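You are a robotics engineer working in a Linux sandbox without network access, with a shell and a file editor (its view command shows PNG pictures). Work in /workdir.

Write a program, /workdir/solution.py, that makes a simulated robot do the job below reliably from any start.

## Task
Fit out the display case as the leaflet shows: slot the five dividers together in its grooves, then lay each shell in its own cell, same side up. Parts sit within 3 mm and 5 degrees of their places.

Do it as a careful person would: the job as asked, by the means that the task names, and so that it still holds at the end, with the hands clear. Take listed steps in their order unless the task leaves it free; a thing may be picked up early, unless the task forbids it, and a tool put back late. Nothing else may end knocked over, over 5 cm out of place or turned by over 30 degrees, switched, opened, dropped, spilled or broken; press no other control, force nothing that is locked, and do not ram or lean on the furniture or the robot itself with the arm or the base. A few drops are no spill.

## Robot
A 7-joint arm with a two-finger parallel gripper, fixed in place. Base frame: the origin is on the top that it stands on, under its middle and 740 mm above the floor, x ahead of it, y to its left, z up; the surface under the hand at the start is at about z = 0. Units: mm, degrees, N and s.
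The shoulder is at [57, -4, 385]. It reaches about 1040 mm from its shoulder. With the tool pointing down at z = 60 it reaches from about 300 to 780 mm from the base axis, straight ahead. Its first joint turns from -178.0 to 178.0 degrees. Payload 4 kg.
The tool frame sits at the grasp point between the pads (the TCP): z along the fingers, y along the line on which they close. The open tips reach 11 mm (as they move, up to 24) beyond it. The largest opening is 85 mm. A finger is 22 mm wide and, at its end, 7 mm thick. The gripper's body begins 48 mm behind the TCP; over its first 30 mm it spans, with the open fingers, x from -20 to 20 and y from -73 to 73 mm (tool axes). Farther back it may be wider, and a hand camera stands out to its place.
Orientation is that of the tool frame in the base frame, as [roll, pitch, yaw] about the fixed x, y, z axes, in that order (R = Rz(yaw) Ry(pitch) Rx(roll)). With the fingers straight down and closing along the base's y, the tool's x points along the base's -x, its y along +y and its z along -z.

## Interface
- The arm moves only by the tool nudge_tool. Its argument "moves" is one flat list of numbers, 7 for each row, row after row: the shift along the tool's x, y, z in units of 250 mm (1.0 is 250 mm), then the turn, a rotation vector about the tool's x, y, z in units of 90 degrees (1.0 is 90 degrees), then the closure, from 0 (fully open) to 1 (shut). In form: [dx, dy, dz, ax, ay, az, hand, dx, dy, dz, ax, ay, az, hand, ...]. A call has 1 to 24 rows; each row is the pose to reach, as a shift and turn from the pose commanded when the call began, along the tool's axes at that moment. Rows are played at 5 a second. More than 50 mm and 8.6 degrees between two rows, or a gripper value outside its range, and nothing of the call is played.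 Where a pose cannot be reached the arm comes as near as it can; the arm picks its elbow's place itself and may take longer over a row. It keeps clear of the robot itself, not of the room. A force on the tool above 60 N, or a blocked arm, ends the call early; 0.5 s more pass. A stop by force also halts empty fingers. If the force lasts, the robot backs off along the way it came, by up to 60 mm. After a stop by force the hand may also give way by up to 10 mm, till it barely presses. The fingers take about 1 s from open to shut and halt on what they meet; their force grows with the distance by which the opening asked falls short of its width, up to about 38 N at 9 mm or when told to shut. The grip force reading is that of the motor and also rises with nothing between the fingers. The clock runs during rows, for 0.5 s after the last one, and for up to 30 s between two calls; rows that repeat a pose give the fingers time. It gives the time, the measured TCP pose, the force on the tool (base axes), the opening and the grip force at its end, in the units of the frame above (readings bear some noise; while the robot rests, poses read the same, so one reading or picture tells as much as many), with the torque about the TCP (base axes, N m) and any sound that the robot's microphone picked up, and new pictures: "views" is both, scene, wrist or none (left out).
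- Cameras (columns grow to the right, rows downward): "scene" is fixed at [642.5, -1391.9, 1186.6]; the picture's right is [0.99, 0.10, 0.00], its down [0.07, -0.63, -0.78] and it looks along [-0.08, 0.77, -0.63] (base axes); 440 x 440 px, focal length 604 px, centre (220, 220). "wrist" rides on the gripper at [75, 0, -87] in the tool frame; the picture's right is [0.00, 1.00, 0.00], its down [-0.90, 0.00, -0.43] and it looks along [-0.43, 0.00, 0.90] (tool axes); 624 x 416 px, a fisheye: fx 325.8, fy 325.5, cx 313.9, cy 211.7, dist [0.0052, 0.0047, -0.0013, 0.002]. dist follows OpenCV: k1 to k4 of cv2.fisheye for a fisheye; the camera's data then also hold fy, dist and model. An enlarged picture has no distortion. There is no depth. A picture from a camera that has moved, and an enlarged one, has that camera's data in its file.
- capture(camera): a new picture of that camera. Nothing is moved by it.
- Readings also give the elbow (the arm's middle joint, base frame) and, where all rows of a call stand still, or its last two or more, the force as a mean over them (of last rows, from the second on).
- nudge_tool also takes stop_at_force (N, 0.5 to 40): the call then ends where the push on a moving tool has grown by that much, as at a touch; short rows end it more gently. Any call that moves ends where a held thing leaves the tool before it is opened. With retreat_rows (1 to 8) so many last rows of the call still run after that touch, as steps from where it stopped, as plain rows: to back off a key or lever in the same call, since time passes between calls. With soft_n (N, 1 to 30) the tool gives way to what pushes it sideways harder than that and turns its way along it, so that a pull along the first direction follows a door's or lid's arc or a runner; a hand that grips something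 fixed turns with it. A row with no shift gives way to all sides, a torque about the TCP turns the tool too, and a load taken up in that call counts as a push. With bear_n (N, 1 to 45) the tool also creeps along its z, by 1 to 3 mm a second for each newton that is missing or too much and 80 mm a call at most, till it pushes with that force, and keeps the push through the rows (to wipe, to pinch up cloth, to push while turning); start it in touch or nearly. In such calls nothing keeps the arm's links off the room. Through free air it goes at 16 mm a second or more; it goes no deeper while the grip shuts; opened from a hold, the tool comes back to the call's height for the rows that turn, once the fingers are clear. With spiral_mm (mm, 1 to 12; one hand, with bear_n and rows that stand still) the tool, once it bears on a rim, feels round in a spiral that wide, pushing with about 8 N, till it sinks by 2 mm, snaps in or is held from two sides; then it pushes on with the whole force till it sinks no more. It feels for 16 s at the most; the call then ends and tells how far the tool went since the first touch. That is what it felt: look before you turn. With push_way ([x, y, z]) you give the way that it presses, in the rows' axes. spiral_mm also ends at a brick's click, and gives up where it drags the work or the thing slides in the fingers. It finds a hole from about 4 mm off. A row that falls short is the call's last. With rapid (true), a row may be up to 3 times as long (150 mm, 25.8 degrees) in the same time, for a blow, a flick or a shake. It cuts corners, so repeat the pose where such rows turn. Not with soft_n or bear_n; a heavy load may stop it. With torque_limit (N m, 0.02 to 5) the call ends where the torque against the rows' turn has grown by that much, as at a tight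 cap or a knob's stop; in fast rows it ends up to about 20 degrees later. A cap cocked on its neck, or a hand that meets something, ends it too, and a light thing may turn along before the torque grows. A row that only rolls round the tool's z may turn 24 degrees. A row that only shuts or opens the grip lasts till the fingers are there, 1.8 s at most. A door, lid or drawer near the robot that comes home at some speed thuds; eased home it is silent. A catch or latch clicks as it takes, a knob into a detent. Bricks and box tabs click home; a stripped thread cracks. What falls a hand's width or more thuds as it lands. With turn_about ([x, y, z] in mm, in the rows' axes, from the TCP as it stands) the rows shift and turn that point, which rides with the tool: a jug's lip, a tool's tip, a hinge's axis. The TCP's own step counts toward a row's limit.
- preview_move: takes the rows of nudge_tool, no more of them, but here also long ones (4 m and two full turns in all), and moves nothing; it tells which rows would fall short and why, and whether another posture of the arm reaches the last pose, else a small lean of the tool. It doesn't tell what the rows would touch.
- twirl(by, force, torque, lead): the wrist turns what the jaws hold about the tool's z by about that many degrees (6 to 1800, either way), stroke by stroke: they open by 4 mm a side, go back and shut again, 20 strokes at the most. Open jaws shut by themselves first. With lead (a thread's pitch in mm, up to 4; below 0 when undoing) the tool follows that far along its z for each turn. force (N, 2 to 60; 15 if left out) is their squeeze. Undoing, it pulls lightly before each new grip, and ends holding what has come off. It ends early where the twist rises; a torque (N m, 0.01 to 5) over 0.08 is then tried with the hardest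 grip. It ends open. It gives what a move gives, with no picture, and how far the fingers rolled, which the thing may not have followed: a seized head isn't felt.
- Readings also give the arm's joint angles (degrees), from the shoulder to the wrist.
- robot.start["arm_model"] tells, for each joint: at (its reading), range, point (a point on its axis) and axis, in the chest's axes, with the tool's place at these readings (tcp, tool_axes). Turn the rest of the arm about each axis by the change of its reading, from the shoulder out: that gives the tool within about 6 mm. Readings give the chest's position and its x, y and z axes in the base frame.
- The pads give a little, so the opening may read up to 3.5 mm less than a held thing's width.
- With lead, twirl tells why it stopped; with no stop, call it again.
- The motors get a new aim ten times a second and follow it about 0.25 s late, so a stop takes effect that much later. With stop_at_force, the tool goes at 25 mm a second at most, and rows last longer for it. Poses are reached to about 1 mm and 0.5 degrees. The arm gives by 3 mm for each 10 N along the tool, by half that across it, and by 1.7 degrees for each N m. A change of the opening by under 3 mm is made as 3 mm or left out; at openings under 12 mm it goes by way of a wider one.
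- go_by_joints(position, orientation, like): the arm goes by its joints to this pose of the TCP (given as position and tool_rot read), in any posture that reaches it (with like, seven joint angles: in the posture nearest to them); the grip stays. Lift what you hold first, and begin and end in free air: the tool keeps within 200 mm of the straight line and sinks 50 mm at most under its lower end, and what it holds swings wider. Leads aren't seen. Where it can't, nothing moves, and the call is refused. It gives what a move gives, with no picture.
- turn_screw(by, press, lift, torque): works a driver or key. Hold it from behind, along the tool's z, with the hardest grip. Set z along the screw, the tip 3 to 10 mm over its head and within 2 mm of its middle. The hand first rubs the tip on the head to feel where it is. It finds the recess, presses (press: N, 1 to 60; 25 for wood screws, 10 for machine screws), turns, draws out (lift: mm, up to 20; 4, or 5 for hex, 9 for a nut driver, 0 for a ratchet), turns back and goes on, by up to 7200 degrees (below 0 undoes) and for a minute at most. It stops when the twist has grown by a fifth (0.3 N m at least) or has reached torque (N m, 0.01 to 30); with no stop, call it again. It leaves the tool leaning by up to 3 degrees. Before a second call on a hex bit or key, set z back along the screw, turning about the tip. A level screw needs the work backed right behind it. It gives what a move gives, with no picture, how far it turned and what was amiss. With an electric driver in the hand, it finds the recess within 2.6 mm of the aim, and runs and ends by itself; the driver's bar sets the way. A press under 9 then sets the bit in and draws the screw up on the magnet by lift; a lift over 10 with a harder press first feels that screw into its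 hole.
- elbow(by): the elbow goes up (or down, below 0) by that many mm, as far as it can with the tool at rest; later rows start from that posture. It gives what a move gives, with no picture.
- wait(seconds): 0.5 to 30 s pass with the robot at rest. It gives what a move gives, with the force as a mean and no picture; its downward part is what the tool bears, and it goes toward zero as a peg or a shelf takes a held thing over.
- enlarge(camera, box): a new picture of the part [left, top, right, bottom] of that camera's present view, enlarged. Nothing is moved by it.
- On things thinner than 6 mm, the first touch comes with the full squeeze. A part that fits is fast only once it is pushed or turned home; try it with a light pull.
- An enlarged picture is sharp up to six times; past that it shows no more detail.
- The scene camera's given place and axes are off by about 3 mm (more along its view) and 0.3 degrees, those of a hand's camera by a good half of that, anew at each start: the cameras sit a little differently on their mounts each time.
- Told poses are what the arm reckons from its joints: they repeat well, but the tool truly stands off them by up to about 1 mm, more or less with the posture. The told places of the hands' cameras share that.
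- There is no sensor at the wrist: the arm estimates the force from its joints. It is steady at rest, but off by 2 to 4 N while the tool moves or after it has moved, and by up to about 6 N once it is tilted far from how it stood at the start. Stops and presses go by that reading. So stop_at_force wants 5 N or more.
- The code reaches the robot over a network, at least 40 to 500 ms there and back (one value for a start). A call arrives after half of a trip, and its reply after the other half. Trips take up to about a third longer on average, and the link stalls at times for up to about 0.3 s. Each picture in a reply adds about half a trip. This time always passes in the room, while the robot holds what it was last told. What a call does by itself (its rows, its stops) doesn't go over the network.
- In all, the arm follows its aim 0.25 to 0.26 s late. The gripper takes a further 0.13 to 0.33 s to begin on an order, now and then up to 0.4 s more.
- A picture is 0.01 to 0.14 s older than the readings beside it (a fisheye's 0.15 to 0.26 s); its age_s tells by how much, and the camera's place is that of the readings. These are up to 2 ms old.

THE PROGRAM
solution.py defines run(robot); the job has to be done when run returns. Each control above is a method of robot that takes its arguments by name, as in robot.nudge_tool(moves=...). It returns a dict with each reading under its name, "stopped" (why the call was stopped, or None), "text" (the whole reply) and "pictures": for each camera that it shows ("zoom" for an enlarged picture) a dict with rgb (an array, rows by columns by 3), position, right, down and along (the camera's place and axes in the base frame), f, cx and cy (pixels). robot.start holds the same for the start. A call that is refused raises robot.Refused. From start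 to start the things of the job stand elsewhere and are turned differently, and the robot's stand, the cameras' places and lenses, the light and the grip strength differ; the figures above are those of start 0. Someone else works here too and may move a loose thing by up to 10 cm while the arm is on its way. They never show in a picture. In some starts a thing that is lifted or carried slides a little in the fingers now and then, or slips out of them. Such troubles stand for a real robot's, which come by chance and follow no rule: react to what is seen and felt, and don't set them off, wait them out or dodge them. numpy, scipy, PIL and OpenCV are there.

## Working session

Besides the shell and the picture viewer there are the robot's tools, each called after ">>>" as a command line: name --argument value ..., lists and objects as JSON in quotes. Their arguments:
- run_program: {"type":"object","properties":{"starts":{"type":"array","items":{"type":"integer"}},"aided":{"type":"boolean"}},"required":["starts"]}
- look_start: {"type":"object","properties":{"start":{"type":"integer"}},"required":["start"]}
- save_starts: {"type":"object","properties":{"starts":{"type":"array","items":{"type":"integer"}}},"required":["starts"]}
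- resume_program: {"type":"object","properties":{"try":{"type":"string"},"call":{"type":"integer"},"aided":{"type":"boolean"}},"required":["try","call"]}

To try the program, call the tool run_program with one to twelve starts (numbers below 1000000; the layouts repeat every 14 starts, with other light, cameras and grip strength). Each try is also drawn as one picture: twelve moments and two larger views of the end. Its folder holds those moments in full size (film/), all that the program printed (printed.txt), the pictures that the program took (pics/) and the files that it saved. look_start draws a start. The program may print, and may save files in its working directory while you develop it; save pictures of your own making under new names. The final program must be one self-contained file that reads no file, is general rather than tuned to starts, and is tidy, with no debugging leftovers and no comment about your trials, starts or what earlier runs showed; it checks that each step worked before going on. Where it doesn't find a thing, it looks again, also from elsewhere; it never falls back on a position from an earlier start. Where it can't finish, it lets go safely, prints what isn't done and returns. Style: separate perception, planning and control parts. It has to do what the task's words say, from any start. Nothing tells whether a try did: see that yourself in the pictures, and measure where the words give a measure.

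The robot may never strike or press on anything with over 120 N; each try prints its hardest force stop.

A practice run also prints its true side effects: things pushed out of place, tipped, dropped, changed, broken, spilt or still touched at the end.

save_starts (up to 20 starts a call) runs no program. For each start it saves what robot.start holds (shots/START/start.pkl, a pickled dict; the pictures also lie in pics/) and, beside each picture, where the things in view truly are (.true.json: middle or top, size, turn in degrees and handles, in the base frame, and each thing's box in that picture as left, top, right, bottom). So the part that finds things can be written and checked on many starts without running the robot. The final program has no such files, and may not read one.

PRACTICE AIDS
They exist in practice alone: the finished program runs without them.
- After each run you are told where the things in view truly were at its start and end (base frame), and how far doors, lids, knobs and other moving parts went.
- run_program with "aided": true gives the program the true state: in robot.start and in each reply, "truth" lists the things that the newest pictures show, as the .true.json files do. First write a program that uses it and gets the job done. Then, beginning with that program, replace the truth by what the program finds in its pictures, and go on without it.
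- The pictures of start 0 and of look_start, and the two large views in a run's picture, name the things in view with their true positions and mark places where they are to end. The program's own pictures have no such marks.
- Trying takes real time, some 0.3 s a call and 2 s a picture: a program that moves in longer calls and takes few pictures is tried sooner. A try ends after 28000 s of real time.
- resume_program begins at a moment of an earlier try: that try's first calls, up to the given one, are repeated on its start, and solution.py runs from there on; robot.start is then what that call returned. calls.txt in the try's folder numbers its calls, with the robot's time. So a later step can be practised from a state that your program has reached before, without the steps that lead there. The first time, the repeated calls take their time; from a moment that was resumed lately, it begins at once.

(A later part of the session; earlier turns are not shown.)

View /workdir/runs/002_start6/pics/000_scene.png

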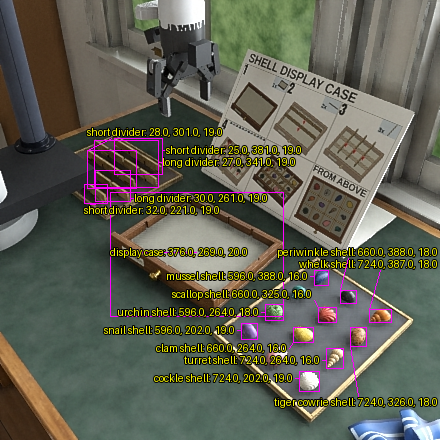

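View /workdir/runs/002_start6/pics/000_wrist.png

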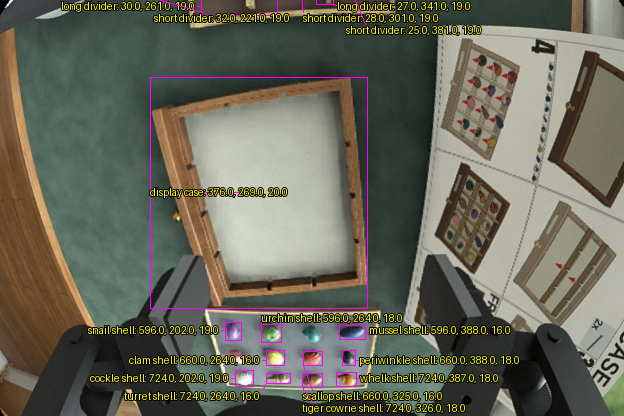

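```bash
mkdir -p /workdir/dev; cd /workdir; cat > dev/base.py <<'E'
import numpy as np, cv2, pickle
from scipy.spatial.transform import Rotation as Rot

def rot_of(rpy): return Rot.from_euler('xyz', rpy, degrees=True).as_matrix()
def down(yaw, lean=0.0):
    """fingers down; yaw = heading of tool -x (the camera looks toward it); lean tilts the fingers toward the heading"""
    return Rot.from_euler('z', yaw, degrees=True).as_matrix() @ Rot.from_euler('y', -lean, degrees=True).as_matrix() @ np.diag([-1., 1, -1])

class Arm:
    def __init__(s, robot):
        s.r = robot; s.take(robot.start); s.grip = 0.0; s.p, s.R = s.mp.copy(), s.mR.copy()
    def take(s, rep):
        s.last = rep; s.mp = np.array(rep['position'], float); s.mR = rot_of(rep['tool_rot'])
    def rows(s, p, R, grip, step=45., ang=8.):
        d = s.R.T @ (np.asarray(p, float) - s.p); w = Rot.from_matrix(s.R.T @ R).as_rotvec(degrees=True)
        n = max(1, int(np.ceil(max(np.linalg.norm(d) / step, np.linalg.norm(w) / ang))))
        return d, w, n
    def move(s, p, R=None, grip=None, step=45., hold=0, **kw):
        R = s.R if R is None else R; grip = s.grip if grip is None else grip
        while True:
            d, w, n = s.rows(p, R, grip, step)
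            m = min(n, 24 - hold)
            mv = []
            for i in list(range(1, m + 1)) + [m] * (hold if m == n else 0):
                mv += list(d * i / n / 250) + list(w * i / n / 90) + [grip]
            k = dict(kw)
            if m < n: k.pop('views', None)
            rep = s.r.nudge_tool(moves=[float(v) for v in mv], **k)
            s.take(rep); s.grip = grip
            s.p = s.p + s.R @ d * m / n; s.R = s.R @ Rot.from_rotvec(w * m / n, degrees=True).as_matrix()
            if rep['stopped']:
                print('STOPPED', rep['stopped']); s.p, s.R = s.mp.copy(), s.mR.copy(); return rep
            if m == n: return rep
E
cat dev/base.py > solution.py; cat >> solution.py <<'E'

def run(robot):
    a = Arm(robot)
    z = robot.enlarge(camera='scene', box=[220, 40, 420, 250]); print(z['text']); print({k:(v if k!='rgb' else v.shape) for k,v in z['pictures']['zoom'].items()})
    r = a.move([376, 269, 300], down(0)); print(r['text'])
    r = a.move([400, 300, 300], down(90, 20), views='both'); print(r['text'])
    for box in ([100,50,520,330],[100,50,310,190],[310,50,520,190],[100,170,310,310],[310,170,520,310]):
        z = robot.enlarge(camera='wrist', box=box); print({k:(v if k!='rgb' else v.shape) for k,v in z['pictures']['zoom'].items()})
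    r = a.move([376, 269, 200], down(0), views='wrist'); print(r['text'])
    print(r.get('truth'))
    r = a.move([660, 290, 150], down(0), views='wrist'); print(r['text'])
    print(r.get('truth'))
    r = a.move([376, 269, 300], down(0))
    r = a.move([60, 320, 300], down(90)); print(r['text'])
    r = a.move([60, 320, 160], down(90), views='both'); print(r['text'])
    print(r.get('truth'))
E
```

```text
(no output)
```

>>> run_program --starts '[6]' --aided true

```text
start 6: the program ran to its end; ended at 19 s after 13 calls; force stops 0; side effects: none; picture: runs/003_start6/film.png
truly, at the start (base frame, mm): display case middle [376.0, 269.0, 20.0], turned 7.0 degrees; long divider middle [30.0, 261.0, 19.0], turned 2.0 degrees; long divider middle [27.0, 341.0, 19.0], turned 2.0 degrees; short divider middle [32.0, 221.0, 19.0], turned 2.0 degrees; short divider middle [28.0, 301.0, 19.0], turned 2.0 degrees; short divider middle [25.0, 381.0, 19.0], turned 2.0 degrees; scallop shell middle [660.0, 325.0, 16.0], turned 74.0 degrees; cockle shell middle [724.0, 202.0, 19.0], turned 89.0 degrees; mussel shell middle [596.0, 388.0, 16.0], turned 98.0 degrees; clam shell middle [660.0, 264.0, 16.0], turned 113.0 degrees; whelk shell middle [724.0, 387.0, 18.0], turned 72.0 degrees; snail shell middle [596.0, 202.0, 19.0], turned 65.0 degrees; turret shell middle [724.0, 264.0, 16.0], turned 100.0 degrees; periwinkle shell middle [660.0, 388.0, 18.0], turned 85.0 degrees; urchin shell middle [596.0, 264.0, 18.0], turned 76.0 degrees; tiger cowrie shell middle [724.0, 326.0, 18.0], turned 111.0 degrees
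truly, at the end (base frame, mm): display case middle [376.0, 269.0, 20.0], turned 7.0 degrees; long divider middle [30.0, 261.0, 19.0], turned 2.0 degrees; long divider middle [27.0, 341.0, 19.0], turned 2.0 degrees; short divider middle [32.0, 221.0, 19.0], turned 2.0 degrees; short divider middle [28.0, 301.0, 19.0], turned 2.0 degrees; short divider middle [25.0, 381.0, 19.0], turned 2.0 degrees; scallop shell middle [660.0, 325.0, 16.0], turned 74.0 degrees; cockle shell middle [724.0, 202.0, 19.0], turned 89.0 degrees; mussel shell middle [596.0, 388.0, 16.0], turned 98.0 degrees; clam shell middle [660.0, 264.0, 16.0], turned 113.0 degrees; whelk shell middle [724.0, 387.0, 18.0], turned 72.0 degrees; snail shell middle [596.0, 202.0, 19.0], turned 65.0 degrees; turret shell middle [724.0, 264.0, 16.0], turned 100.0 degrees; periwinkle shell middle [660.0, 388.0, 18.0], turned 85.0 degrees; urchin shell middle [596.0, 264.0, 18.0], turned 76.0 degrees; tiger cowrie shell middle [724.0, 326.0, 18.0], turned 111.0 degrees
[0.1, 0.05, 0.12]
gripper_width: 85.1
gripper_force: 0.0
joint angles: [42.6, 60.0, -79.0, 127.6, 70.9, 64.1, 107.0]
elbow: [333.1, 236.9, 600.9]
joints allow a turn about the tool's z of: [360.0, -70.0]
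chest position: [0.1, -0.0, 384.9]
chest axes: [[1.0, 0.0, 0.0], [0.0, 1.0, 0.0], [0.0, 0.0, 1.0]]
[{'name': 'display case', 'centre': [376.0, 269.0, 20.0], 'size': [271.0, 233.0, 40.0], 'yaw': 7.0, 'tilt': 0, 'foot_top_z': [0.0, 40.0]}, {'name': 'long divider', 'centre': [30.0, 261.0, 19.0], 'size': [247.0, 5.0, 22.0], 'yaw': 2.0, 'tilt': 0, 'foot_top_z': [8.0, 30.0]}, {'name': 'long divider', 'centre': [27.0, 341.0, 19.0], 'size': [247.0, 5.0, 22.0], 'yaw': 2.0, 'tilt': 0, 'foot_top_z': [8.0, 30.0]}, {'name': 'short divider', 'centre': [32.0, 221.0, 19.0], 'size': [186.0, 5.0, 22.0], 'yaw': 2.0, 'tilt': 0, 'foot_top_z': [8.0, 30.0]}, {'name': 'short divider', 'centre': [28.0, 301.0, 19.0], 'size': [186.0, 5.0, 22.0], 'yaw': 2.0, 'tilt': 0, 'foot_top_z': [8.0, 30.0]}, {'name': 'short divider', 'centre': [25.0, 381.0, 19.0], 'size': [186.0, 5.0, 22.0], 'yaw': 2.0, 'tilt': 0, 'foot_top_z': [8.0, 30.0]}, {'name': 'scallop shell', 'centre': [660.0, 325.0, 16.0], 'size': [31.0, 32.0, 16.0], 'yaw': 74.0, 'tilt': 0, 'foot_top_z': [8.0, 24.0]}, {'name': 'cockle shell', 'centre': [724.0, 202.0, 19.0], 'size': [29.0, 28.0, 22.0], 'yaw': 89.0, 'tilt': 0, 'foot_top_z': [8.0, 30.0]}, {'name': 'mussel shell', 'centre': [596.0, 388.0, 16.0], 'size': [39.0, 21.0, 17.0], 'yaw': 98.0, 'tilt': 0, 'foot_top_z': [8.0, 25.0]}, {'name': 'clam shell', 'centre': [660.0, 264.0, 16.0], 'size': [26.0, 34.0, 17.0], 'yaw': 113.0, 'tilt': 0, 'foot_top_z': [8.0, 25.0]}, {'name': 'whelk shell', 'centre': [724.0, 387.0, 18.0], 'size': [39.0, 23.0, 20.0], 'yaw': 72.0, 'tilt': 0, 'foot_top_z': [8.0, 28.0]}, {'name': 'snail shell', 'centre': [596.0, 202.0, 19.0], 'size': [26.0, 28.0, 22.0], 'yaw': 65.0, 'tilt': 0, 'foot_top_z': [8.0, 30.0]}, {'name': 'turret shell', 'centre': [724.0, 264.0, 16.0], 'size':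 [42.0, 18.0, 17.0], 'yaw': 100.0, 'tilt': 0, 'foot_top_z': [8.0, 25.0]}, {'name': 'periwinkle shell', 'centre': [660.0, 388.0, 18.0], 'size': [23.0, 26.0, 20.0], 'yaw': 85.0, 'tilt': 0, 'foot_top_z': [8.0, 28.0]}, {'name': 'urchin shell', 'centre': [596.0, 264.0, 18.0], 'size': [29.0, 30.0, 20.0], 'yaw': 76.0, 'tilt': 0, 'foot_top_z': [8.0, 28.0]}, {'name': 'tiger cowrie shell', 'centre': [724.0, 326.0, 18.0], 'size': [35.0, 24.0, 20.0], 'yaw': 111.0, 'tilt': 0, 'foot_top_z': [8.0, 28.0]}]
```

```bash
cd /workdir/runs/003_start6; ls . pics; cat calls.txt; cut -c1-400 printed.txt | head -70; cat pics/00*zoom*.json | head -c 1200
```

```text
.:
calls.txt
film
film.png
pics
printed.txt
solution.py

pics:
000_scene.json
000_scene.png
000_wrist.json
000_wrist.png
001_zoom.json
001_zoom.png
003_scene.json
003_scene.png
003_wrist.json
003_wrist.png
004_zoom.json
004_zoom.png
005_zoom.json
005_zoom.png
006_zoom.json
006_zoom.png
007_zoom.json
007_zoom.png
008_zoom.json
008_zoom.png
009_wrist.json
009_wrist.png
010_wrist.json
010_wrist.png
015_scene.json
015_scene.png
015_wrist.json
015_wrist.png
1 0.1 s enlarge
2 1.6 s nudge_tool
3 4.8 s nudge_tool
4 5.1 s enlarge
5 5.3 s enlarge
6 5.6 s enlarge
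7 5.8 s enlarge
8 6.0 s enlarge
9 9.2 s nudge_tool
10 11.4 s nudge_tool
11 13.9 s nudge_tool
12 17.0 s nudge_tool
13 18.5 s nudge_tool
2.10 times; it has an f, cx and cy of its own
{'position': array([ 966.1, -198.6,  693.5]), 'right': array([0.6738, 0.7389, 0.    ]), 'down': array([ 0.4656, -0.4246, -0.7764]), 'along': array([-0.5737,  0.5232, -0.6302]), 'f': 1071.0, 'cx': 10.5, 'cy': 377.1, 'age_s': 0.05, 'rgb': (440, 440, 3)}
time_s: 1.6
position: [375.4, 268.6, 300.1]
tool_rot: [179.9, -0.1, 179.9]
wrist_force: [-0.4, -0.7, -0.2]
ft_torque: [0.08, -0.01, -0.21]
gripper_width: 85.1
gripper_force: 0.1
joint angles: [34.3, 21.1, -7.9, 101.5, 3.3, 57.6, 136.5]
elbow: [188.1, 81.0, 777.9]
joints allow a turn about the tool's z of: [360.0, -100.0]
chest position: [0.1, -0.0, 384.9]
chest axes: [[1.0, -0.0001, 0.0], [0.0001, 1.0, 0.0], [0.0, 0.0, 1.0]]
time_s: 4.8
position: [400.4, 299.6, 301.0]
tool_rot: [-179.9, 20.2, -89.8]
wrist_force: [-0.3, 0.2, 0.0]
ft_torque: [0.01, -0.11, -0.17]
gripper_width: 85.1
gripper_force: 0.1
joint angles: [-15.8, 67.5, -104.0, 106.1, 66.1, 76.1, 175.5]
elbow: [428.0, -117.8, 552.0]
joints allow a turn about the tool's z of: [360.0, 0.0]
chest position: [0.1, -0.0, 384.9]
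chest axes: [[1.0, 0.0, 0.0], [0.0, 1.0, 0.0], [0.0, 0.0, 1.0]]
{'position': array([399. , 198.2, 356.6]), 'right': array([-1.    , -0.004 , -0.0016]), 'down': array([-0.0041,  0.7004,  0.7137]), 'along': array([-0.0018,  0.7137, -0.7004]), 'f': 375.4, 'cx': 319.8, 'cy': 348.6, 'age_s': 0.232, 'rgb': (624, 624, 3)}
{'position': array([398.9, 198.3, 356.6]), 'right': array([-1.    , -0.004 , -0.0015]), 'down': array([-0.004 ,  0.701 ,  0.7131]), 'along': array([-0.0019,  0.7131, -0.701 ]), 'f': 742.5, 'cx': 632.8, 'cy': 575.9, 'age_s': 0.23, 'rgb': (624, 624, 3)}
{'position': array([398.8, 198.3, 356.6]), 'right': array([-1.    , -0.004 , -0.0014]), 'down': array([-0.0039,  0.7012,  0.7129]), 'along': array([-0.002 ,  0.7129, -0.7012]), 'f': 758.2, 'cx': 9.6, 'cy': 578.3, 'age_s': 0.217, 'rgb': (624, 624, 3)}
{'position': array([398.7, 198.3, 356.6]), 'right': array([-1.    , -0.0041, -0.0014]), 'down': array([-0.004 ,  0.7012,  0.7129]), 'along': array([-0.0019,  0.7129, -0.7012]), 'f': 795.4, 'cx': 633.4, 'cy': 226.0, 'age_s': 0.237, 'rgb': (624, 624, 3)}
{'position': array([398.7, 198.3, 356.6]), 'right': array([-1.    , -0.0041, -0.0015]), 'down': array([-0.004 ,  0.7012,  0.7128]), 'along': array([-0.0019,  0.7128, -0.7012]), 'f': 810.2, 'cx': 10.0, 'cy': 225.5, 'age_s': 0.225, 'rgb': (624, 624, 3)}
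time_s: 9.2
position: [376.0, 269.4, 199.4]
tool_rot: [-179.8, 0.2, 179.9]
wrist_force: [-0.4, 0.7, 0.5]
ft_torque: [-0.03, 0.03, 0.07]
gripper_width: 85.1
gripper_force: 0.1
joint angles: [-1.6, 55.7, -73.9, 107.9, 59.9, 67.2, 84.7]
elbow: [404.0, -19.9, 627.0]
joints allow a turn about the tool's z of: [360.0, -100.0]
chest position: [0.1, -0.0, 384.9]
chest axes: [[1.0, 0.0, 0.0], [0.0, 1.0, 0.0], [0.0, 0.0, 1.0]]
[{'name': 'display case', 'centre': [376.0, 269.0, 20.0], 'size': [271.0, 233.0, 40.0], 'yaw': 7.0, 'tilt': 0, 'foot_top_z': [0.0, 40.0]}, {'name': 'long divider', 'centre': [30.0, 261.0, 19.0], 'size': [247.0, 5.0, 22.0], 'yaw': 2.0, 'tilt': 0, 'foot_top_z': [8.0, 30.0]}, {'name': 'long divider', 'centre': [27.0, 341.0, 19.0], 'size': [247.0, 5.0, 22.0], 'yaw': 2.0, 'tilt': 0, 'foot_top_z': [8.0,
time_s: 11.4
position: [659.4, 290.3, 149.1]
tool_rot: [-179.9, 0.0, -179.9]
wrist_force: [1.0, -0.2, 0.3]
ft_torque: [0.04, -0.05, 0.12]
gripper_width: 85.1
gripper_force: 0.0
joint angles: [8.0, 75.8, -65.7, 47.5, 63.0, 82.7, 129.5]
elbow: [464.1, 47.0, 494.0]
joints allow a turn about the tool's z of: [340.0, -40.0]
chest position: [0.1, -0.0, 384.9]
chest axes: [[1.0, 0.0, 0.0], [0.0, 1.0, 0.0], [0.0, 0.0, 1.0]]
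[{'name': 'display case', 'centre': [376.0, 269.0, 20.0], 'size': [271.0, 233.0, 40.0], 'yaw': 7.0, 'tilt': 0, 'foot_top_z': [0.0, 40.0]}, {'name': 'long divider', 'centre': [30.0, 261.0, 19.0], 'size': [247.0, 5.0, 22.0], 'yaw': 2.0, 'tilt': 0, 'foot_top_z': [8.0, 30.0]}, {'name': 'long divider', 'centre': [27.0, 341.0, 19.0], 'size': [247.0, 5.0, 22.0], 'yaw': 2.0, 'tilt': 0, 'foot_top_z': [8.0,
time_s: 17.0
position: [58.9, 319.8, 299.8]
tool_rot: [-179.7, 0.0, -90.0]
wrist_force: [0.1, 1.8, 0.0]
ft_torque: [-0.19, 0.1, -0.08]
gripper_width: 85.1
gripper_force: 0.0
joint angles: [34.2, 48.4, -97.5, 116.2, 49.4, 78.4, 121.1]
elbow: [324.0, 163.9, 668.8]
joints allow a turn about the tool's z of: [350.0, -80.0]
chest position: [0.1, -0.0, 384.9]
chest axes: [[1.0, 0.0, 0.0], [0.0, 1.0, 0.0], [0.0, 0.0, 1.0]]
time_s: 18.5
{"position": [966.1, -198.6, 693.5], "right": [0.6738, 0.7389, 0.0], "down": [0.4656, -0.4246, -0.7764], "along": [-0.5737, 0.5232, -0.6302], "f": 1071.0, "cx": 10.5, "cy": 377.1, "age_s": 0.05}{"position": [399.0, 198.2, 356.6], "right": [-1.0, -0.004, -0.0016], "down": [-0.0041, 0.7004, 0.7137], "along": [-0.0018, 0.7137, -0.7004], "f": 375.4, "cx": 319.8, "cy": 348.6, "age_s": 0.232}{"position": [398.9, 198.3, 356.6], "right": [-1.0, -0.004, -0.0015], "down": [-0.004, 0.701, 0.7131], "along": [-0.0019, 0.7131, -0.701], "f": 742.5, "cx": 632.8, "cy": 575.9, "age_s": 0.23}{"position": [398.8, 198.3, 356.6], "right": [-1.0, -0.004, -0.0014], "down": [-0.0039, 0.7012, 0.7129], "along": [-0.002, 0.7129, -0.7012], "f": 758.2, "cx": 9.6, "cy": 578.3, "age_s": 0.217}{"position": [398.7, 198.3, 356.6], "right": [-1.0, -0.0041, -0.0014], "down": [-0.004, 0.7012, 0.7129], "along": [-0.0019, 0.7129, -0.7012], "f": 795.4, "cx": 633.4, "cy": 226.0, "age_s": 0.237}{"position":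 [398.7, 198.3, 356.6], "right": [-1.0, -0.0041, -0.0015], "down": [-0.004, 0.7012, 0.7128], "along": [-0.0019, 0.7128, -0.7012], "f": 810.2, "cx": 10.0, "cy": 225.5, "age_s": 0.225}
```

View /workdir/runs/003_start6/pics/001_zoom.png

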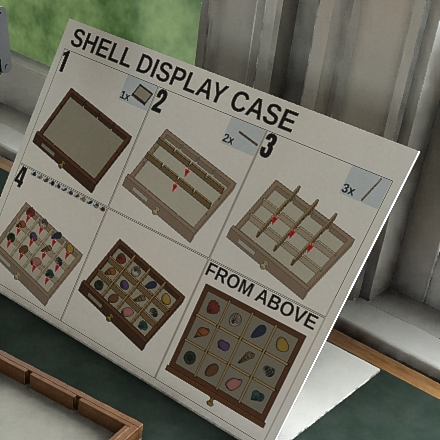

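View /workdir/runs/003_start6/pics/004_zoom.png

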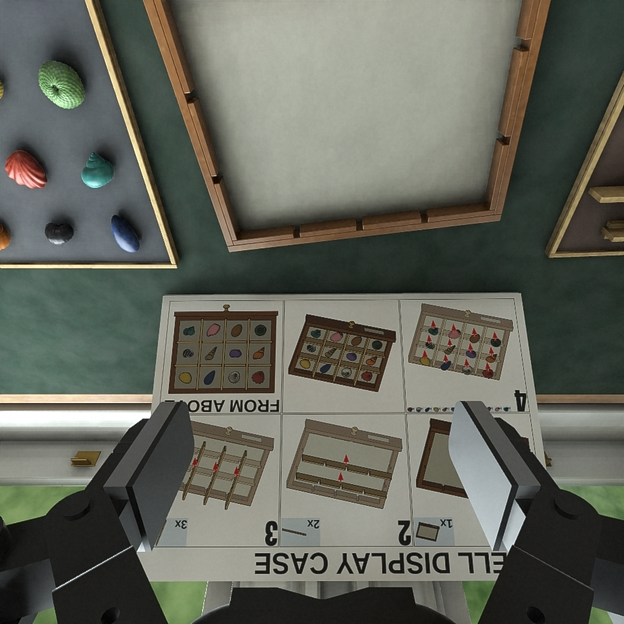

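```bash
cd /workdir/runs/003_start6/pics; python3 -c "
from PIL import Image
W=Image.new('RGB',(624*2,416*2))
for i,n in enumerate(['003_wrist','009_wrist','010_wrist','015_wrist']):
    W.paste(Image.open(n+'.png'),((i%2)*624,(i//2)*416))
W.save('/workdir/pics/m.png')"
```

```text
(no output)
```

View /workdir/pics/m.png

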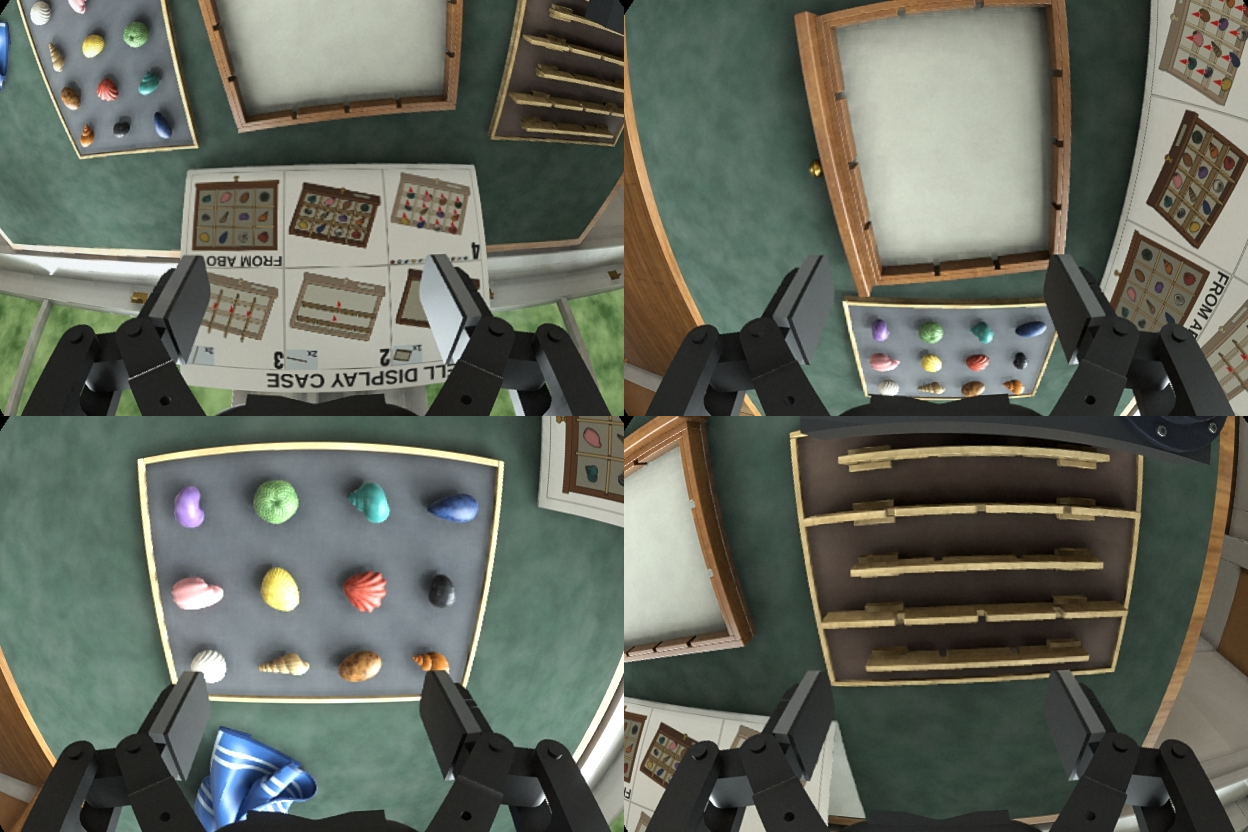

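```bash
cd /workdir; cat dev/base.py > solution.py; cat >> solution.py <<'E'

def run(robot):
    a = Arm(robot)
    r = a.move([376, 269, 300], down(0))
    r = a.move([520, 370, 200], down(90, 15), views='wrist'); print(r['text'])
    for box in ([220,120,400,300],[250,170,370,290]):
        z = robot.enlarge(camera='wrist', box=box)
    r = a.move([376, 300, 200], down(90, 15), views='wrist')
    z = robot.enlarge(camera='wrist', box=[220,150,400,330])
    r = a.move([376, 269, 250], down(0))
    z = robot.enlarge(camera='scene', box=[0,80,200,280])
    for p in ([32,221,20],[32,221,60],[32,221,120],[30,261,20],[90,221,20]):
        for yaw in (0,180):
            d,w,n=a.rows(p,down(yaw),0)
            d1,w1,n=a.rows([p[0],p[1],250],down(yaw),0)
            mv=list(d1/250)+list(w1/90)+[0]+list(d/250)+list(w/90)+[0]
            r=robot.preview_move(moves=[float(v) for v in mv]); print(p,yaw,r['text'], r.keys())
    r = a.move([130, 300, 200], down(0), views='both'); print(r['text'])
    z = robot.enlarge(camera='wrist', box=[162,0,462,300])
E
```

```text
(no output)
```

>>> run_program --starts '[6]'

```text
start 6: the program ran to its end; ended at 15 s after 20 calls; force stops 0; side effects: none; picture: runs/004_start6/film.png
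truly, at the start (base frame, mm): display case middle [376.0, 269.0, 20.0], turned 7.0 degrees; long divider middle [30.0, 261.0, 19.0], turned 2.0 degrees; long divider middle [27.0, 341.0, 19.0], turned 2.0 degrees; short divider middle [32.0, 221.0, 19.0], turned 2.0 degrees; short divider middle [28.0, 301.0, 19.0], turned 2.0 degrees; short divider middle [25.0, 381.0, 19.0], turned 2.0 degrees; scallop shell middle [660.0, 325.0, 16.0], turned 74.0 degrees; cockle shell middle [724.0, 202.0, 19.0], turned 89.0 degrees; mussel shell middle [596.0, 388.0, 16.0], turned 98.0 degrees; clam shell middle [660.0, 264.0, 16.0], turned 113.0 degrees; whelk shell middle [724.0, 387.0, 18.0], turned 72.0 degrees; snail shell middle [596.0, 202.0, 19.0], turned 65.0 degrees; turret shell middle [724.0, 264.0, 16.0], turned 100.0 degrees; periwinkle shell middle [660.0, 388.0, 18.0], turned 85.0 degrees; urchin shell middle [596.0, 264.0, 18.0], turned 76.0 degrees; tiger cowrie shell middle [724.0, 326.0, 18.0], turned 111.0 degrees
truly, at the end (base frame, mm): display case middle [376.0, 269.0, 20.0], turned 7.0 degrees; long divider middle [30.0, 261.0, 19.0], turned 2.0 degrees; long divider middle [27.0, 341.0, 19.0], turned 2.0 degrees; short divider middle [32.0, 221.0, 19.0], turned 2.0 degrees; short divider middle [28.0, 301.0, 19.0], turned 2.0 degrees; short divider middle [25.0, 381.0, 19.0], turned 2.0 degrees; scallop shell middle [660.0, 325.0, 16.0], turned 74.0 degrees; cockle shell middle [724.0, 202.0, 19.0], turned 89.0 degrees; mussel shell middle [596.0, 388.0, 16.0], turned 98.0 degrees; clam shell middle [660.0, 264.0, 16.0], turned 113.0 degrees; whelk shell middle [724.0, 387.0, 18.0], turned 72.0 degrees; snail shell middle [596.0, 202.0,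 19.0], turned 65.0 degrees; turret shell middle [724.0, 264.0, 16.0], turned 100.0 degrees; periwinkle shell middle [660.0, 388.0, 18.0], turned 85.0 degrees; urchin shell middle [596.0, 264.0, 18.0], turned 76.0 degrees; tiger cowrie shell middle [724.0, 326.0, 18.0], turned 111.0 degrees
t by 3.0 mm and 1.0 degrees)
joints allow a turn about the tool's z of: [360.0, 0.0]
chest position: [0.1, -0.0, 384.9]
chest axes: [[1.0, 0.0, 0.0], [0.0, 1.0, 0.0], [0.0, 0.0, 1.0]]
[32, 221, 20] 0 would fall short: row 2 (row 2: the arm would meet the robot's body; short by 26.0 mm and 0.0 degrees; no clear posture reaches the last pose from here; it does with the tool turned by [-15.0, 2.0, 0.0] degrees about the base axes) dict_keys(['stopped', 'text', 'would fall short', 'pictures'])
[32, 221, 20] 180 would fall short: row 2 (row 2: the arm would meet the robot's body; short by 26.0 mm and 0.0 degrees; no clear posture reaches the last pose from here; it does with the tool turned by [-12.0, -9.0, 0.0] degrees about the base axes) dict_keys(['stopped', 'text', 'would fall short', 'pictures'])
[32, 221, 60] 0 every row is in reach dict_keys(['stopped', 'text', 'every row is in reach', 'pictures'])
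[32, 221, 60] 180 every row is in reach dict_keys(['stopped', 'text', 'every row is in reach', 'pictures'])
[32, 221, 120] 0 every row is in reach dict_keys(['stopped', 'text', 'every row is in reach', 'pictures'])
[32, 221, 120] 180 every row is in reach dict_keys(['stopped', 'text', 'every row is in reach', 'pictures'])
[30, 261, 20] 0 every row is in reach dict_keys(['stopped', 'text', 'every row is in reach', 'pictures'])
[30, 261, 20] 180 every row is in reach dict_keys(['stopped', 'text', 'every row is in reach', 'pictures'])
[90, 221, 20] 0 would fall short: row 2 (row 2: the arm would meet the robot's body; short by 32.0 mm and 0.0 degrees; no clear posture reaches the last pose from here; it does with the tool turned by [-30.0, 5.0, 1.0] degrees about the base axes) dict_keys(['stopped', 'text', 'would fall short', 'pictures'])
[90, 221, 20] 180 would fall short: row 2 (row 2: the arm would meet the robot's body; short by 32.0 mm and 0.0 degrees; no clear posture reaches the last pose from here; it does with the tool turned by [-24.0, -18.0, 1.0] degrees about the base axes) dict_keys(['stopped', 'text', 'would fall short', 'pictures'])
time_s: 14.2
position: [108.5, 351.2, 218.9]
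tool_rot: [-178.7, -0.7, 171.1]
wrist_force: [0.0, -0.1, 0.1]
ft_torque: [0.21, 0.06, 0.0]
gripper_width: 85.1
gripper_force: 0.1
joint angles: [33.2, 59.3, -87.5, 116.5, 61.3, 74.7, 26.2]
elbow: [366.0, 187.0, 605.1]
joints allow a turn about the tool's z of: [260.0, -160.0]
chest position: [0.1, -0.0, 384.9]
chest axes: [[1.0, 0.0, 0.0], [0.0, 1.0, 0.0], [0.0, 0.0, 1.0]]
```

```bash
cd /workdir/runs/004_start6; ls pics | grep png; cat calls.txt | tail -5; cut -c1-300 printed.txt | head -40
```

```text
000_scene.png
000_wrist.png
002_wrist.png
004_zoom.png
005_zoom.png
006_wrist.png
007_zoom.png
010_zoom.png
021_scene.png
021_wrist.png
022_zoom.png
16 12.1 s preview_move
17 12.2 s preview_move
18 12.4 s preview_move
19 14.2 s nudge_tool
20 14.5 s enlarge
time_s: 5.4
position: [505.1, 360.6, 210.4]
tool_rot: [178.9, 13.8, -99.2]
wrist_force: [-0.1, 1.5, 0.0]
ft_torque: [-0.15, 0.04, -0.2]
gripper_width: 85.1
gripper_force: 0.1
joint angles: [-0.5, 84.3, -102.9, 85.1, 85.4, 89.4, 175.2]
elbow: [478.0, -16.8, 432.0]
out of reach, approached as far as the arm can: row 11 (row 11: joint 7 at its end (1 is at the shoulder); short by 3.0 mm and 1.0 degrees)
joints allow a turn about the tool's z of: [360.0, 0.0]
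chest position: [0.1, -0.0, 384.9]
chest axes: [[1.0, 0.0, 0.0], [0.0, 1.0, 0.0], [0.0, 0.0, 1.0]]
[32, 221, 20] 0 would fall short: row 2 (row 2: the arm would meet the robot's body; short by 26.0 mm and 0.0 degrees; no clear posture reaches the last pose from here; it does with the tool turned by [-15.0, 2.0, 0.0] degrees about the base axes) dict_keys(['stopped', 'text', 'would fall short', 'p
[32, 221, 20] 180 would fall short: row 2 (row 2: the arm would meet the robot's body; short by 26.0 mm and 0.0 degrees; no clear posture reaches the last pose from here; it does with the tool turned by [-12.0, -9.0, 0.0] degrees about the base axes) dict_keys(['stopped', 'text', 'would fall short',
[32, 221, 60] 0 every row is in reach dict_keys(['stopped', 'text', 'every row is in reach', 'pictures'])
[32, 221, 60] 180 every row is in reach dict_keys(['stopped', 'text', 'every row is in reach', 'pictures'])
[32, 221, 120] 0 every row is in reach dict_keys(['stopped', 'text', 'every row is in reach', 'pictures'])
[32, 221, 120] 180 every row is in reach dict_keys(['stopped', 'text', 'every row is in reach', 'pictures'])
[30, 261, 20] 0 every row is in reach dict_keys(['stopped', 'text', 'every row is in reach', 'pictures'])
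[30, 261, 20] 180 every row is in reach dict_keys(['stopped', 'text', 'every row is in reach', 'pictures'])
[90, 221, 20] 0 would fall short: row 2 (row 2: the arm would meet the robot's body; short by 32.0 mm and 0.0 degrees; no clear posture reaches the last pose from here; it does with the tool turned by [-30.0, 5.0, 1.0] degrees about the base axes) dict_keys(['stopped', 'text', 'would fall short', 'p
[90, 221, 20] 180 would fall short: row 2 (row 2: the arm would meet the robot's body; short by 32.0 mm and 0.0 degrees; no clear posture reaches the last pose from here; it does with the tool turned by [-24.0, -18.0, 1.0] degrees about the base axes) dict_keys(['stopped', 'text', 'would fall short'
time_s: 14.2
position: [108.5, 351.2, 218.9]
tool_rot: [-178.7, -0.7, 171.1]
wrist_force: [0.0, -0.1, 0.1]
ft_torque: [0.21, 0.06, 0.0]
gripper_width: 85.1
gripper_force: 0.1
joint angles: [33.2, 59.3, -87.5, 116.5, 61.3, 74.7, 26.2]
elbow: [366.0, 187.0, 605.1]
joints allow a turn about the tool's z of: [260.0, -160.0]
chest position: [0.1, -0.0, 384.9]
chest axes: [[1.0, 0.0, 0.0], [0.0, 1.0, 0.0], [0.0, 0.0, 1.0]]
```

View /workdir/runs/004_start6/film.png

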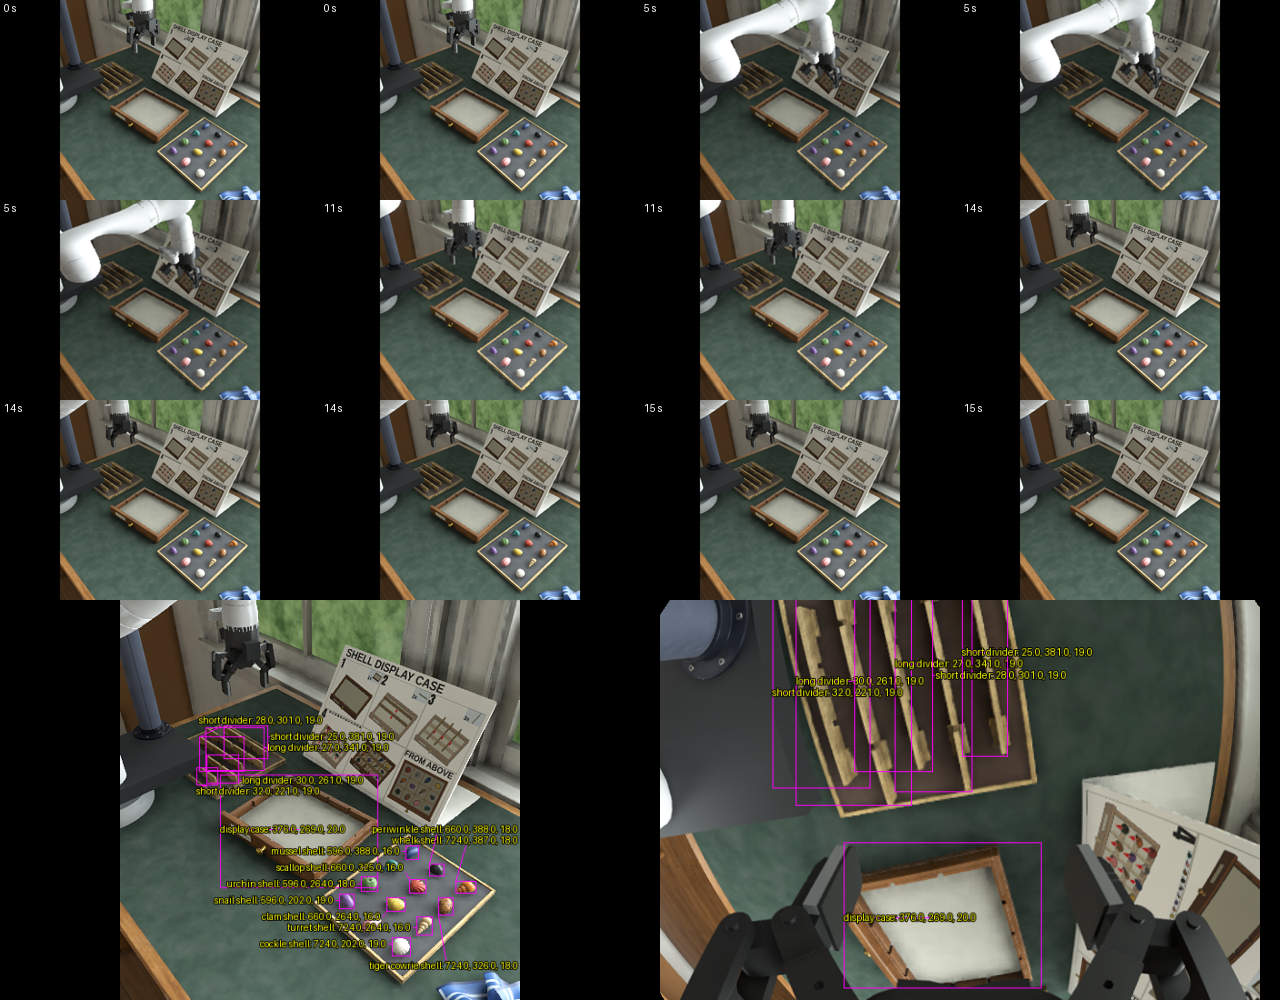

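```bash
cd /workdir/runs/004_start6/pics; python3 -c "
from PIL import Image
W=Image.new('RGB',(624*2,624*2))
for i,n in enumerate(['004_zoom','005_zoom','010_zoom','022_zoom']):
    im=Image.open(n+'.png').resize((624,624))
    if i<2: im=im.rotate(180)
    W.paste(im,((i%2)*624,(i//2)*624))
W.save('/workdir/pics/m.png')"
```

```text
(no output)
```

View /workdir/pics/m.png

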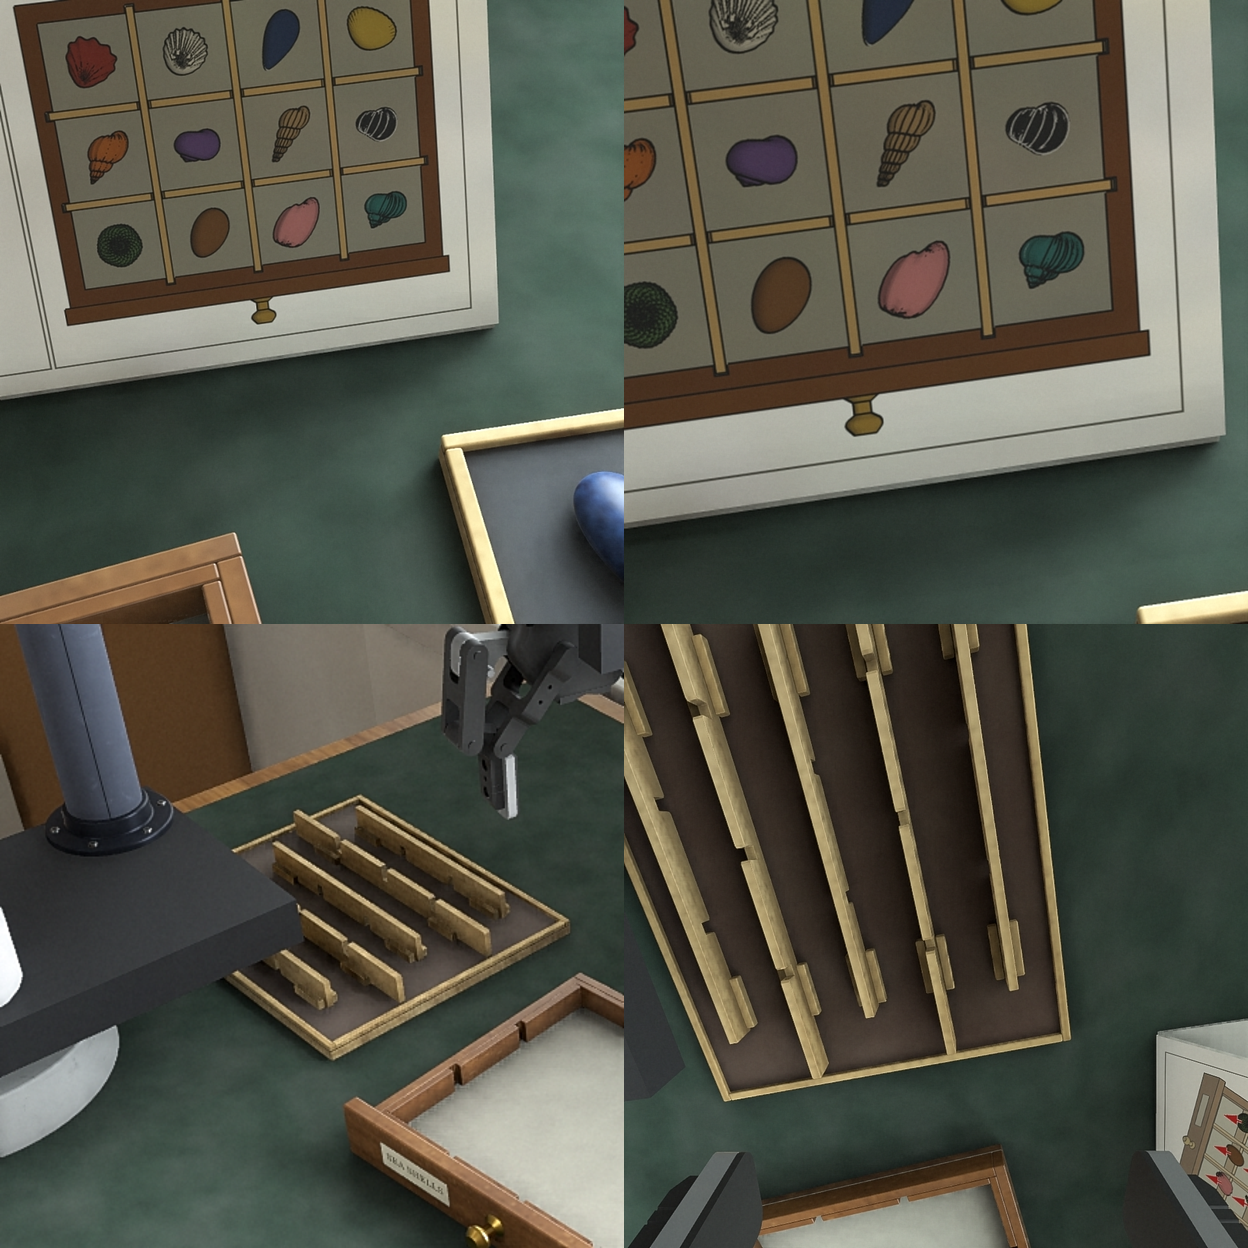

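```bash
cd /workdir; cat > dev/base.py <<'E'
import numpy as np, cv2, pickle
from scipy.spatial.transform import Rotation as Rot

def rot_of(rpy): return Rot.from_euler('xyz', rpy, degrees=True).as_matrix()
def rpy_of(R): return [float(v) for v in Rot.from_matrix(R).as_euler('xyz', degrees=True)]
def down(yaw, lean=0.0):
    return Rot.from_euler('z', yaw, degrees=True).as_matrix() @ Rot.from_euler('y', -lean, degrees=True).as_matrix() @ np.diag([-1., 1, -1])
CAM = np.array([75., 0, -87])
def wrap(a): return (a + 180) % 360 - 180
LOG = []
class Arm:
    def __init__(s, robot):
        s.r = robot; s.take(robot.start); s.grip = 0.0; s.p, s.R = s.mp.copy(), s.mR.copy()
    def take(s, rep):
        s.last = rep; s.mp = np.array(rep['position'], float); s.mR = rot_of(rep['tool_rot'])
    def rows(s, p, R, grip, step=45., ang=8.):
        d = s.R.T @ (np.asarray(p, float) - s.p); w = Rot.from_matrix(s.R.T @ R).as_rotvec(degrees=True)
        n = max(1, int(np.ceil(max(np.linalg.norm(d) / step, np.linalg.norm(w) / ang))))
        return d, w, n
    def joint(s, p, R):
        az = np.degrees(np.arctan2(p[1], p[0] - 60)); h = np.degrees(np.arctan2(-R[1, 0], -R[0, 0]))
        rep = s.r.go_by_joints(position=[float(v) for v in p], orientation=rpy_of(R), like=[float(az), 35, 0, 90, 0, 55, float(wrap(180 - az + h))])
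        s.take(rep); s.p, s.R = np.array(p, float), R
        print('joint', np.round(p), rep['position'], rep['tool_rot'], rep['joint angles'], rep['time_s'])
        return rep
    def move(s, p, R=None, grip=None, step=45., hold=0, **kw):
        R = s.R if R is None else R; grip = s.grip if grip is None else grip
        while True:
            d, w, n = s.rows(p, R, grip, step)
            m = min(n, 24 - hold)
            mv = []
            for i in list(range(1, m + 1)) + [m] * (hold if m == n else 0):
                mv += list(d * i / n / 250) + list(w * i / n / 90) + [grip]
            k = dict(kw)
            if m < n: k.pop('views', None)
            rep = s.r.nudge_tool(moves=[float(v) for v in mv], **k)
            s.take(rep); s.grip = grip
            s.p = s.p + s.R @ d * m / n; s.R = s.R @ Rot.from_rotvec(w * m / n, degrees=True).as_matrix()
            if rep['stopped'] or 'out of reach' in rep['text']:
                print('STOPPED', rep['text']); s.p, s.R = s.mp.copy(), s.mR.copy(); return rep
            if m == n:
                print('move', np.round(p, 1), 'err', np.round(s.mp - s.p, 1), np.round(Rot.from_matrix(s.mR @ s.R.T).as_rotvec(degrees=True), 2), rep['joint angles'], rep['gripper_width'], rep['wrist_force'], rep['time_s'])
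                return rep
    def shot(s, tag, point=None, half=None):
        if point is None:
            pic = s.r.capture(camera='wrist')['pictures']['wrist']
        else:
            c = s.mR.T @ (np.asarray(point, float) - s.mp) - CAM
            v = np.array([c[1], c @ [-.903, 0, -.43], c @ [-.43, 0, .903]])
            th = np.arctan2(np.hypot(v[0], v[1]), v[2]); u = v[:2] / max(np.hypot(v[0], v[1]), 1e-9) * th * 325.8 + [313.9, 211.7]
            h = half / np.linalg.norm(c) * 325.8
            box = [max(0, u[0] - h), max(0, u[1] - h), min(624, u[0] + h), min(416, u[1] + h)]
            pic = s.r.enlarge(camera='wrist', box=[int(b) for b in box])['pictures']['zoom']
        LOG.append(dict(tag=tag, pic=pic, p=s.mp, R=s.mR, rep={k: v for k, v in s.last.items() if k != 'pictures'}))
        return pic
def dump():
    pickle.dump(LOG, open('log.pkl', 'wb'))
E
cat dev/base.py > solution.py; cat >> solution.py <<'E'

def run(robot):
    a = Arm(robot)
    C = np.array([386., 284, 0])
    a.move([a.p[0], a.p[1] - 100, 330])
    # case from four headings
    for h in (0, -90, 180, 90):
        a.joint(C + [0, 0, 220], down(h))
        a.move(C + [0, 0, 220], down(h), hold=4)
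        a.shot(f'case{h}')
        a.shot(f'casez{h}', C + [0, 0, 30], 170)
        if h == 90:
            break
        a.move(C + [0, 0, 120], down(h), hold=4)
        for n, g in enumerate(([-122, 38, 32], [122, 38, 32], [0, 100, 32], [0, -85, 32])):
            d = a.mR.T @ (C + g - a.mp) - CAM
            ang = np.degrees(np.arctan2(-d[0], d[2])) - 25.5
            if abs(ang) < 32: a.shot(f'groove{h}_{n}', C + g, 30)
        a.move(C + [0, 0, 220], down(h))
    a.move([500, 370, 200], down(90, 20), hold=4)
    a.shot('leaf')
    a.shot('leafz', [520, 500, 75], 85)
    a.move([500, 410, 170], down(90, 30), hold=4)
    a.shot('leaf2')
    a.shot('leafz2', [520, 500, 75], 75)
    a.move([400, 300, 250], down(90, 0))
    a.joint([78, 303, 200], down(180)); a.move([78, 303, 200], down(180), grip=0.8, hold=4)
    a.shot('rack'); a.shot('rackz', [78, 303, 30], 140)
    for p in ([82,223,20],[32,221,20],[74,216,20],[110,216,20],[140,216,20],[0,216,20]):
        for g in (0., 0.8):
            d,w,n=a.rows(p,down(180),0)
            d1,w1,n=a.rows([p[0],p[1],200],down(180),0)
            mv=list(d1/250)+list(w1/90)+[g]+list(d/250)+list(w/90)+[g]
            r=robot.preview_move(moves=[float(v) for v in mv]); print(p,g,r['text'])
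    a.move([78, 330, 120], down(180), grip=0.0, hold=4)
    a.shot('rack2')
    a.joint([78, 330, 120], down(270)); a.move([78, 330, 120], down(270,20), hold=4)
    a.shot('rack3'); a.shot('rack3z', [78, 343, 20], 130); a.shot('rack3z2', [140, 343, 20], 50)
    a.move([78, 330, 250], down(270))
    a.joint([600, 290, 200], down(180))
    for p in ([724,387,35],[724,326,35],[660,388,35],[724,264,35], [724,202,35]):
        for l in (0, 5, 10, 15):
            R = down(252, -l)
            d,w,n=a.rows(p,R,0)
            mv=list(d/250)+list(w/90)+[0]
            r=robot.preview_move(moves=[float(v) for v in mv]); print(p,l,r['text'])
    dump()
E
```

```text
(no output)
```

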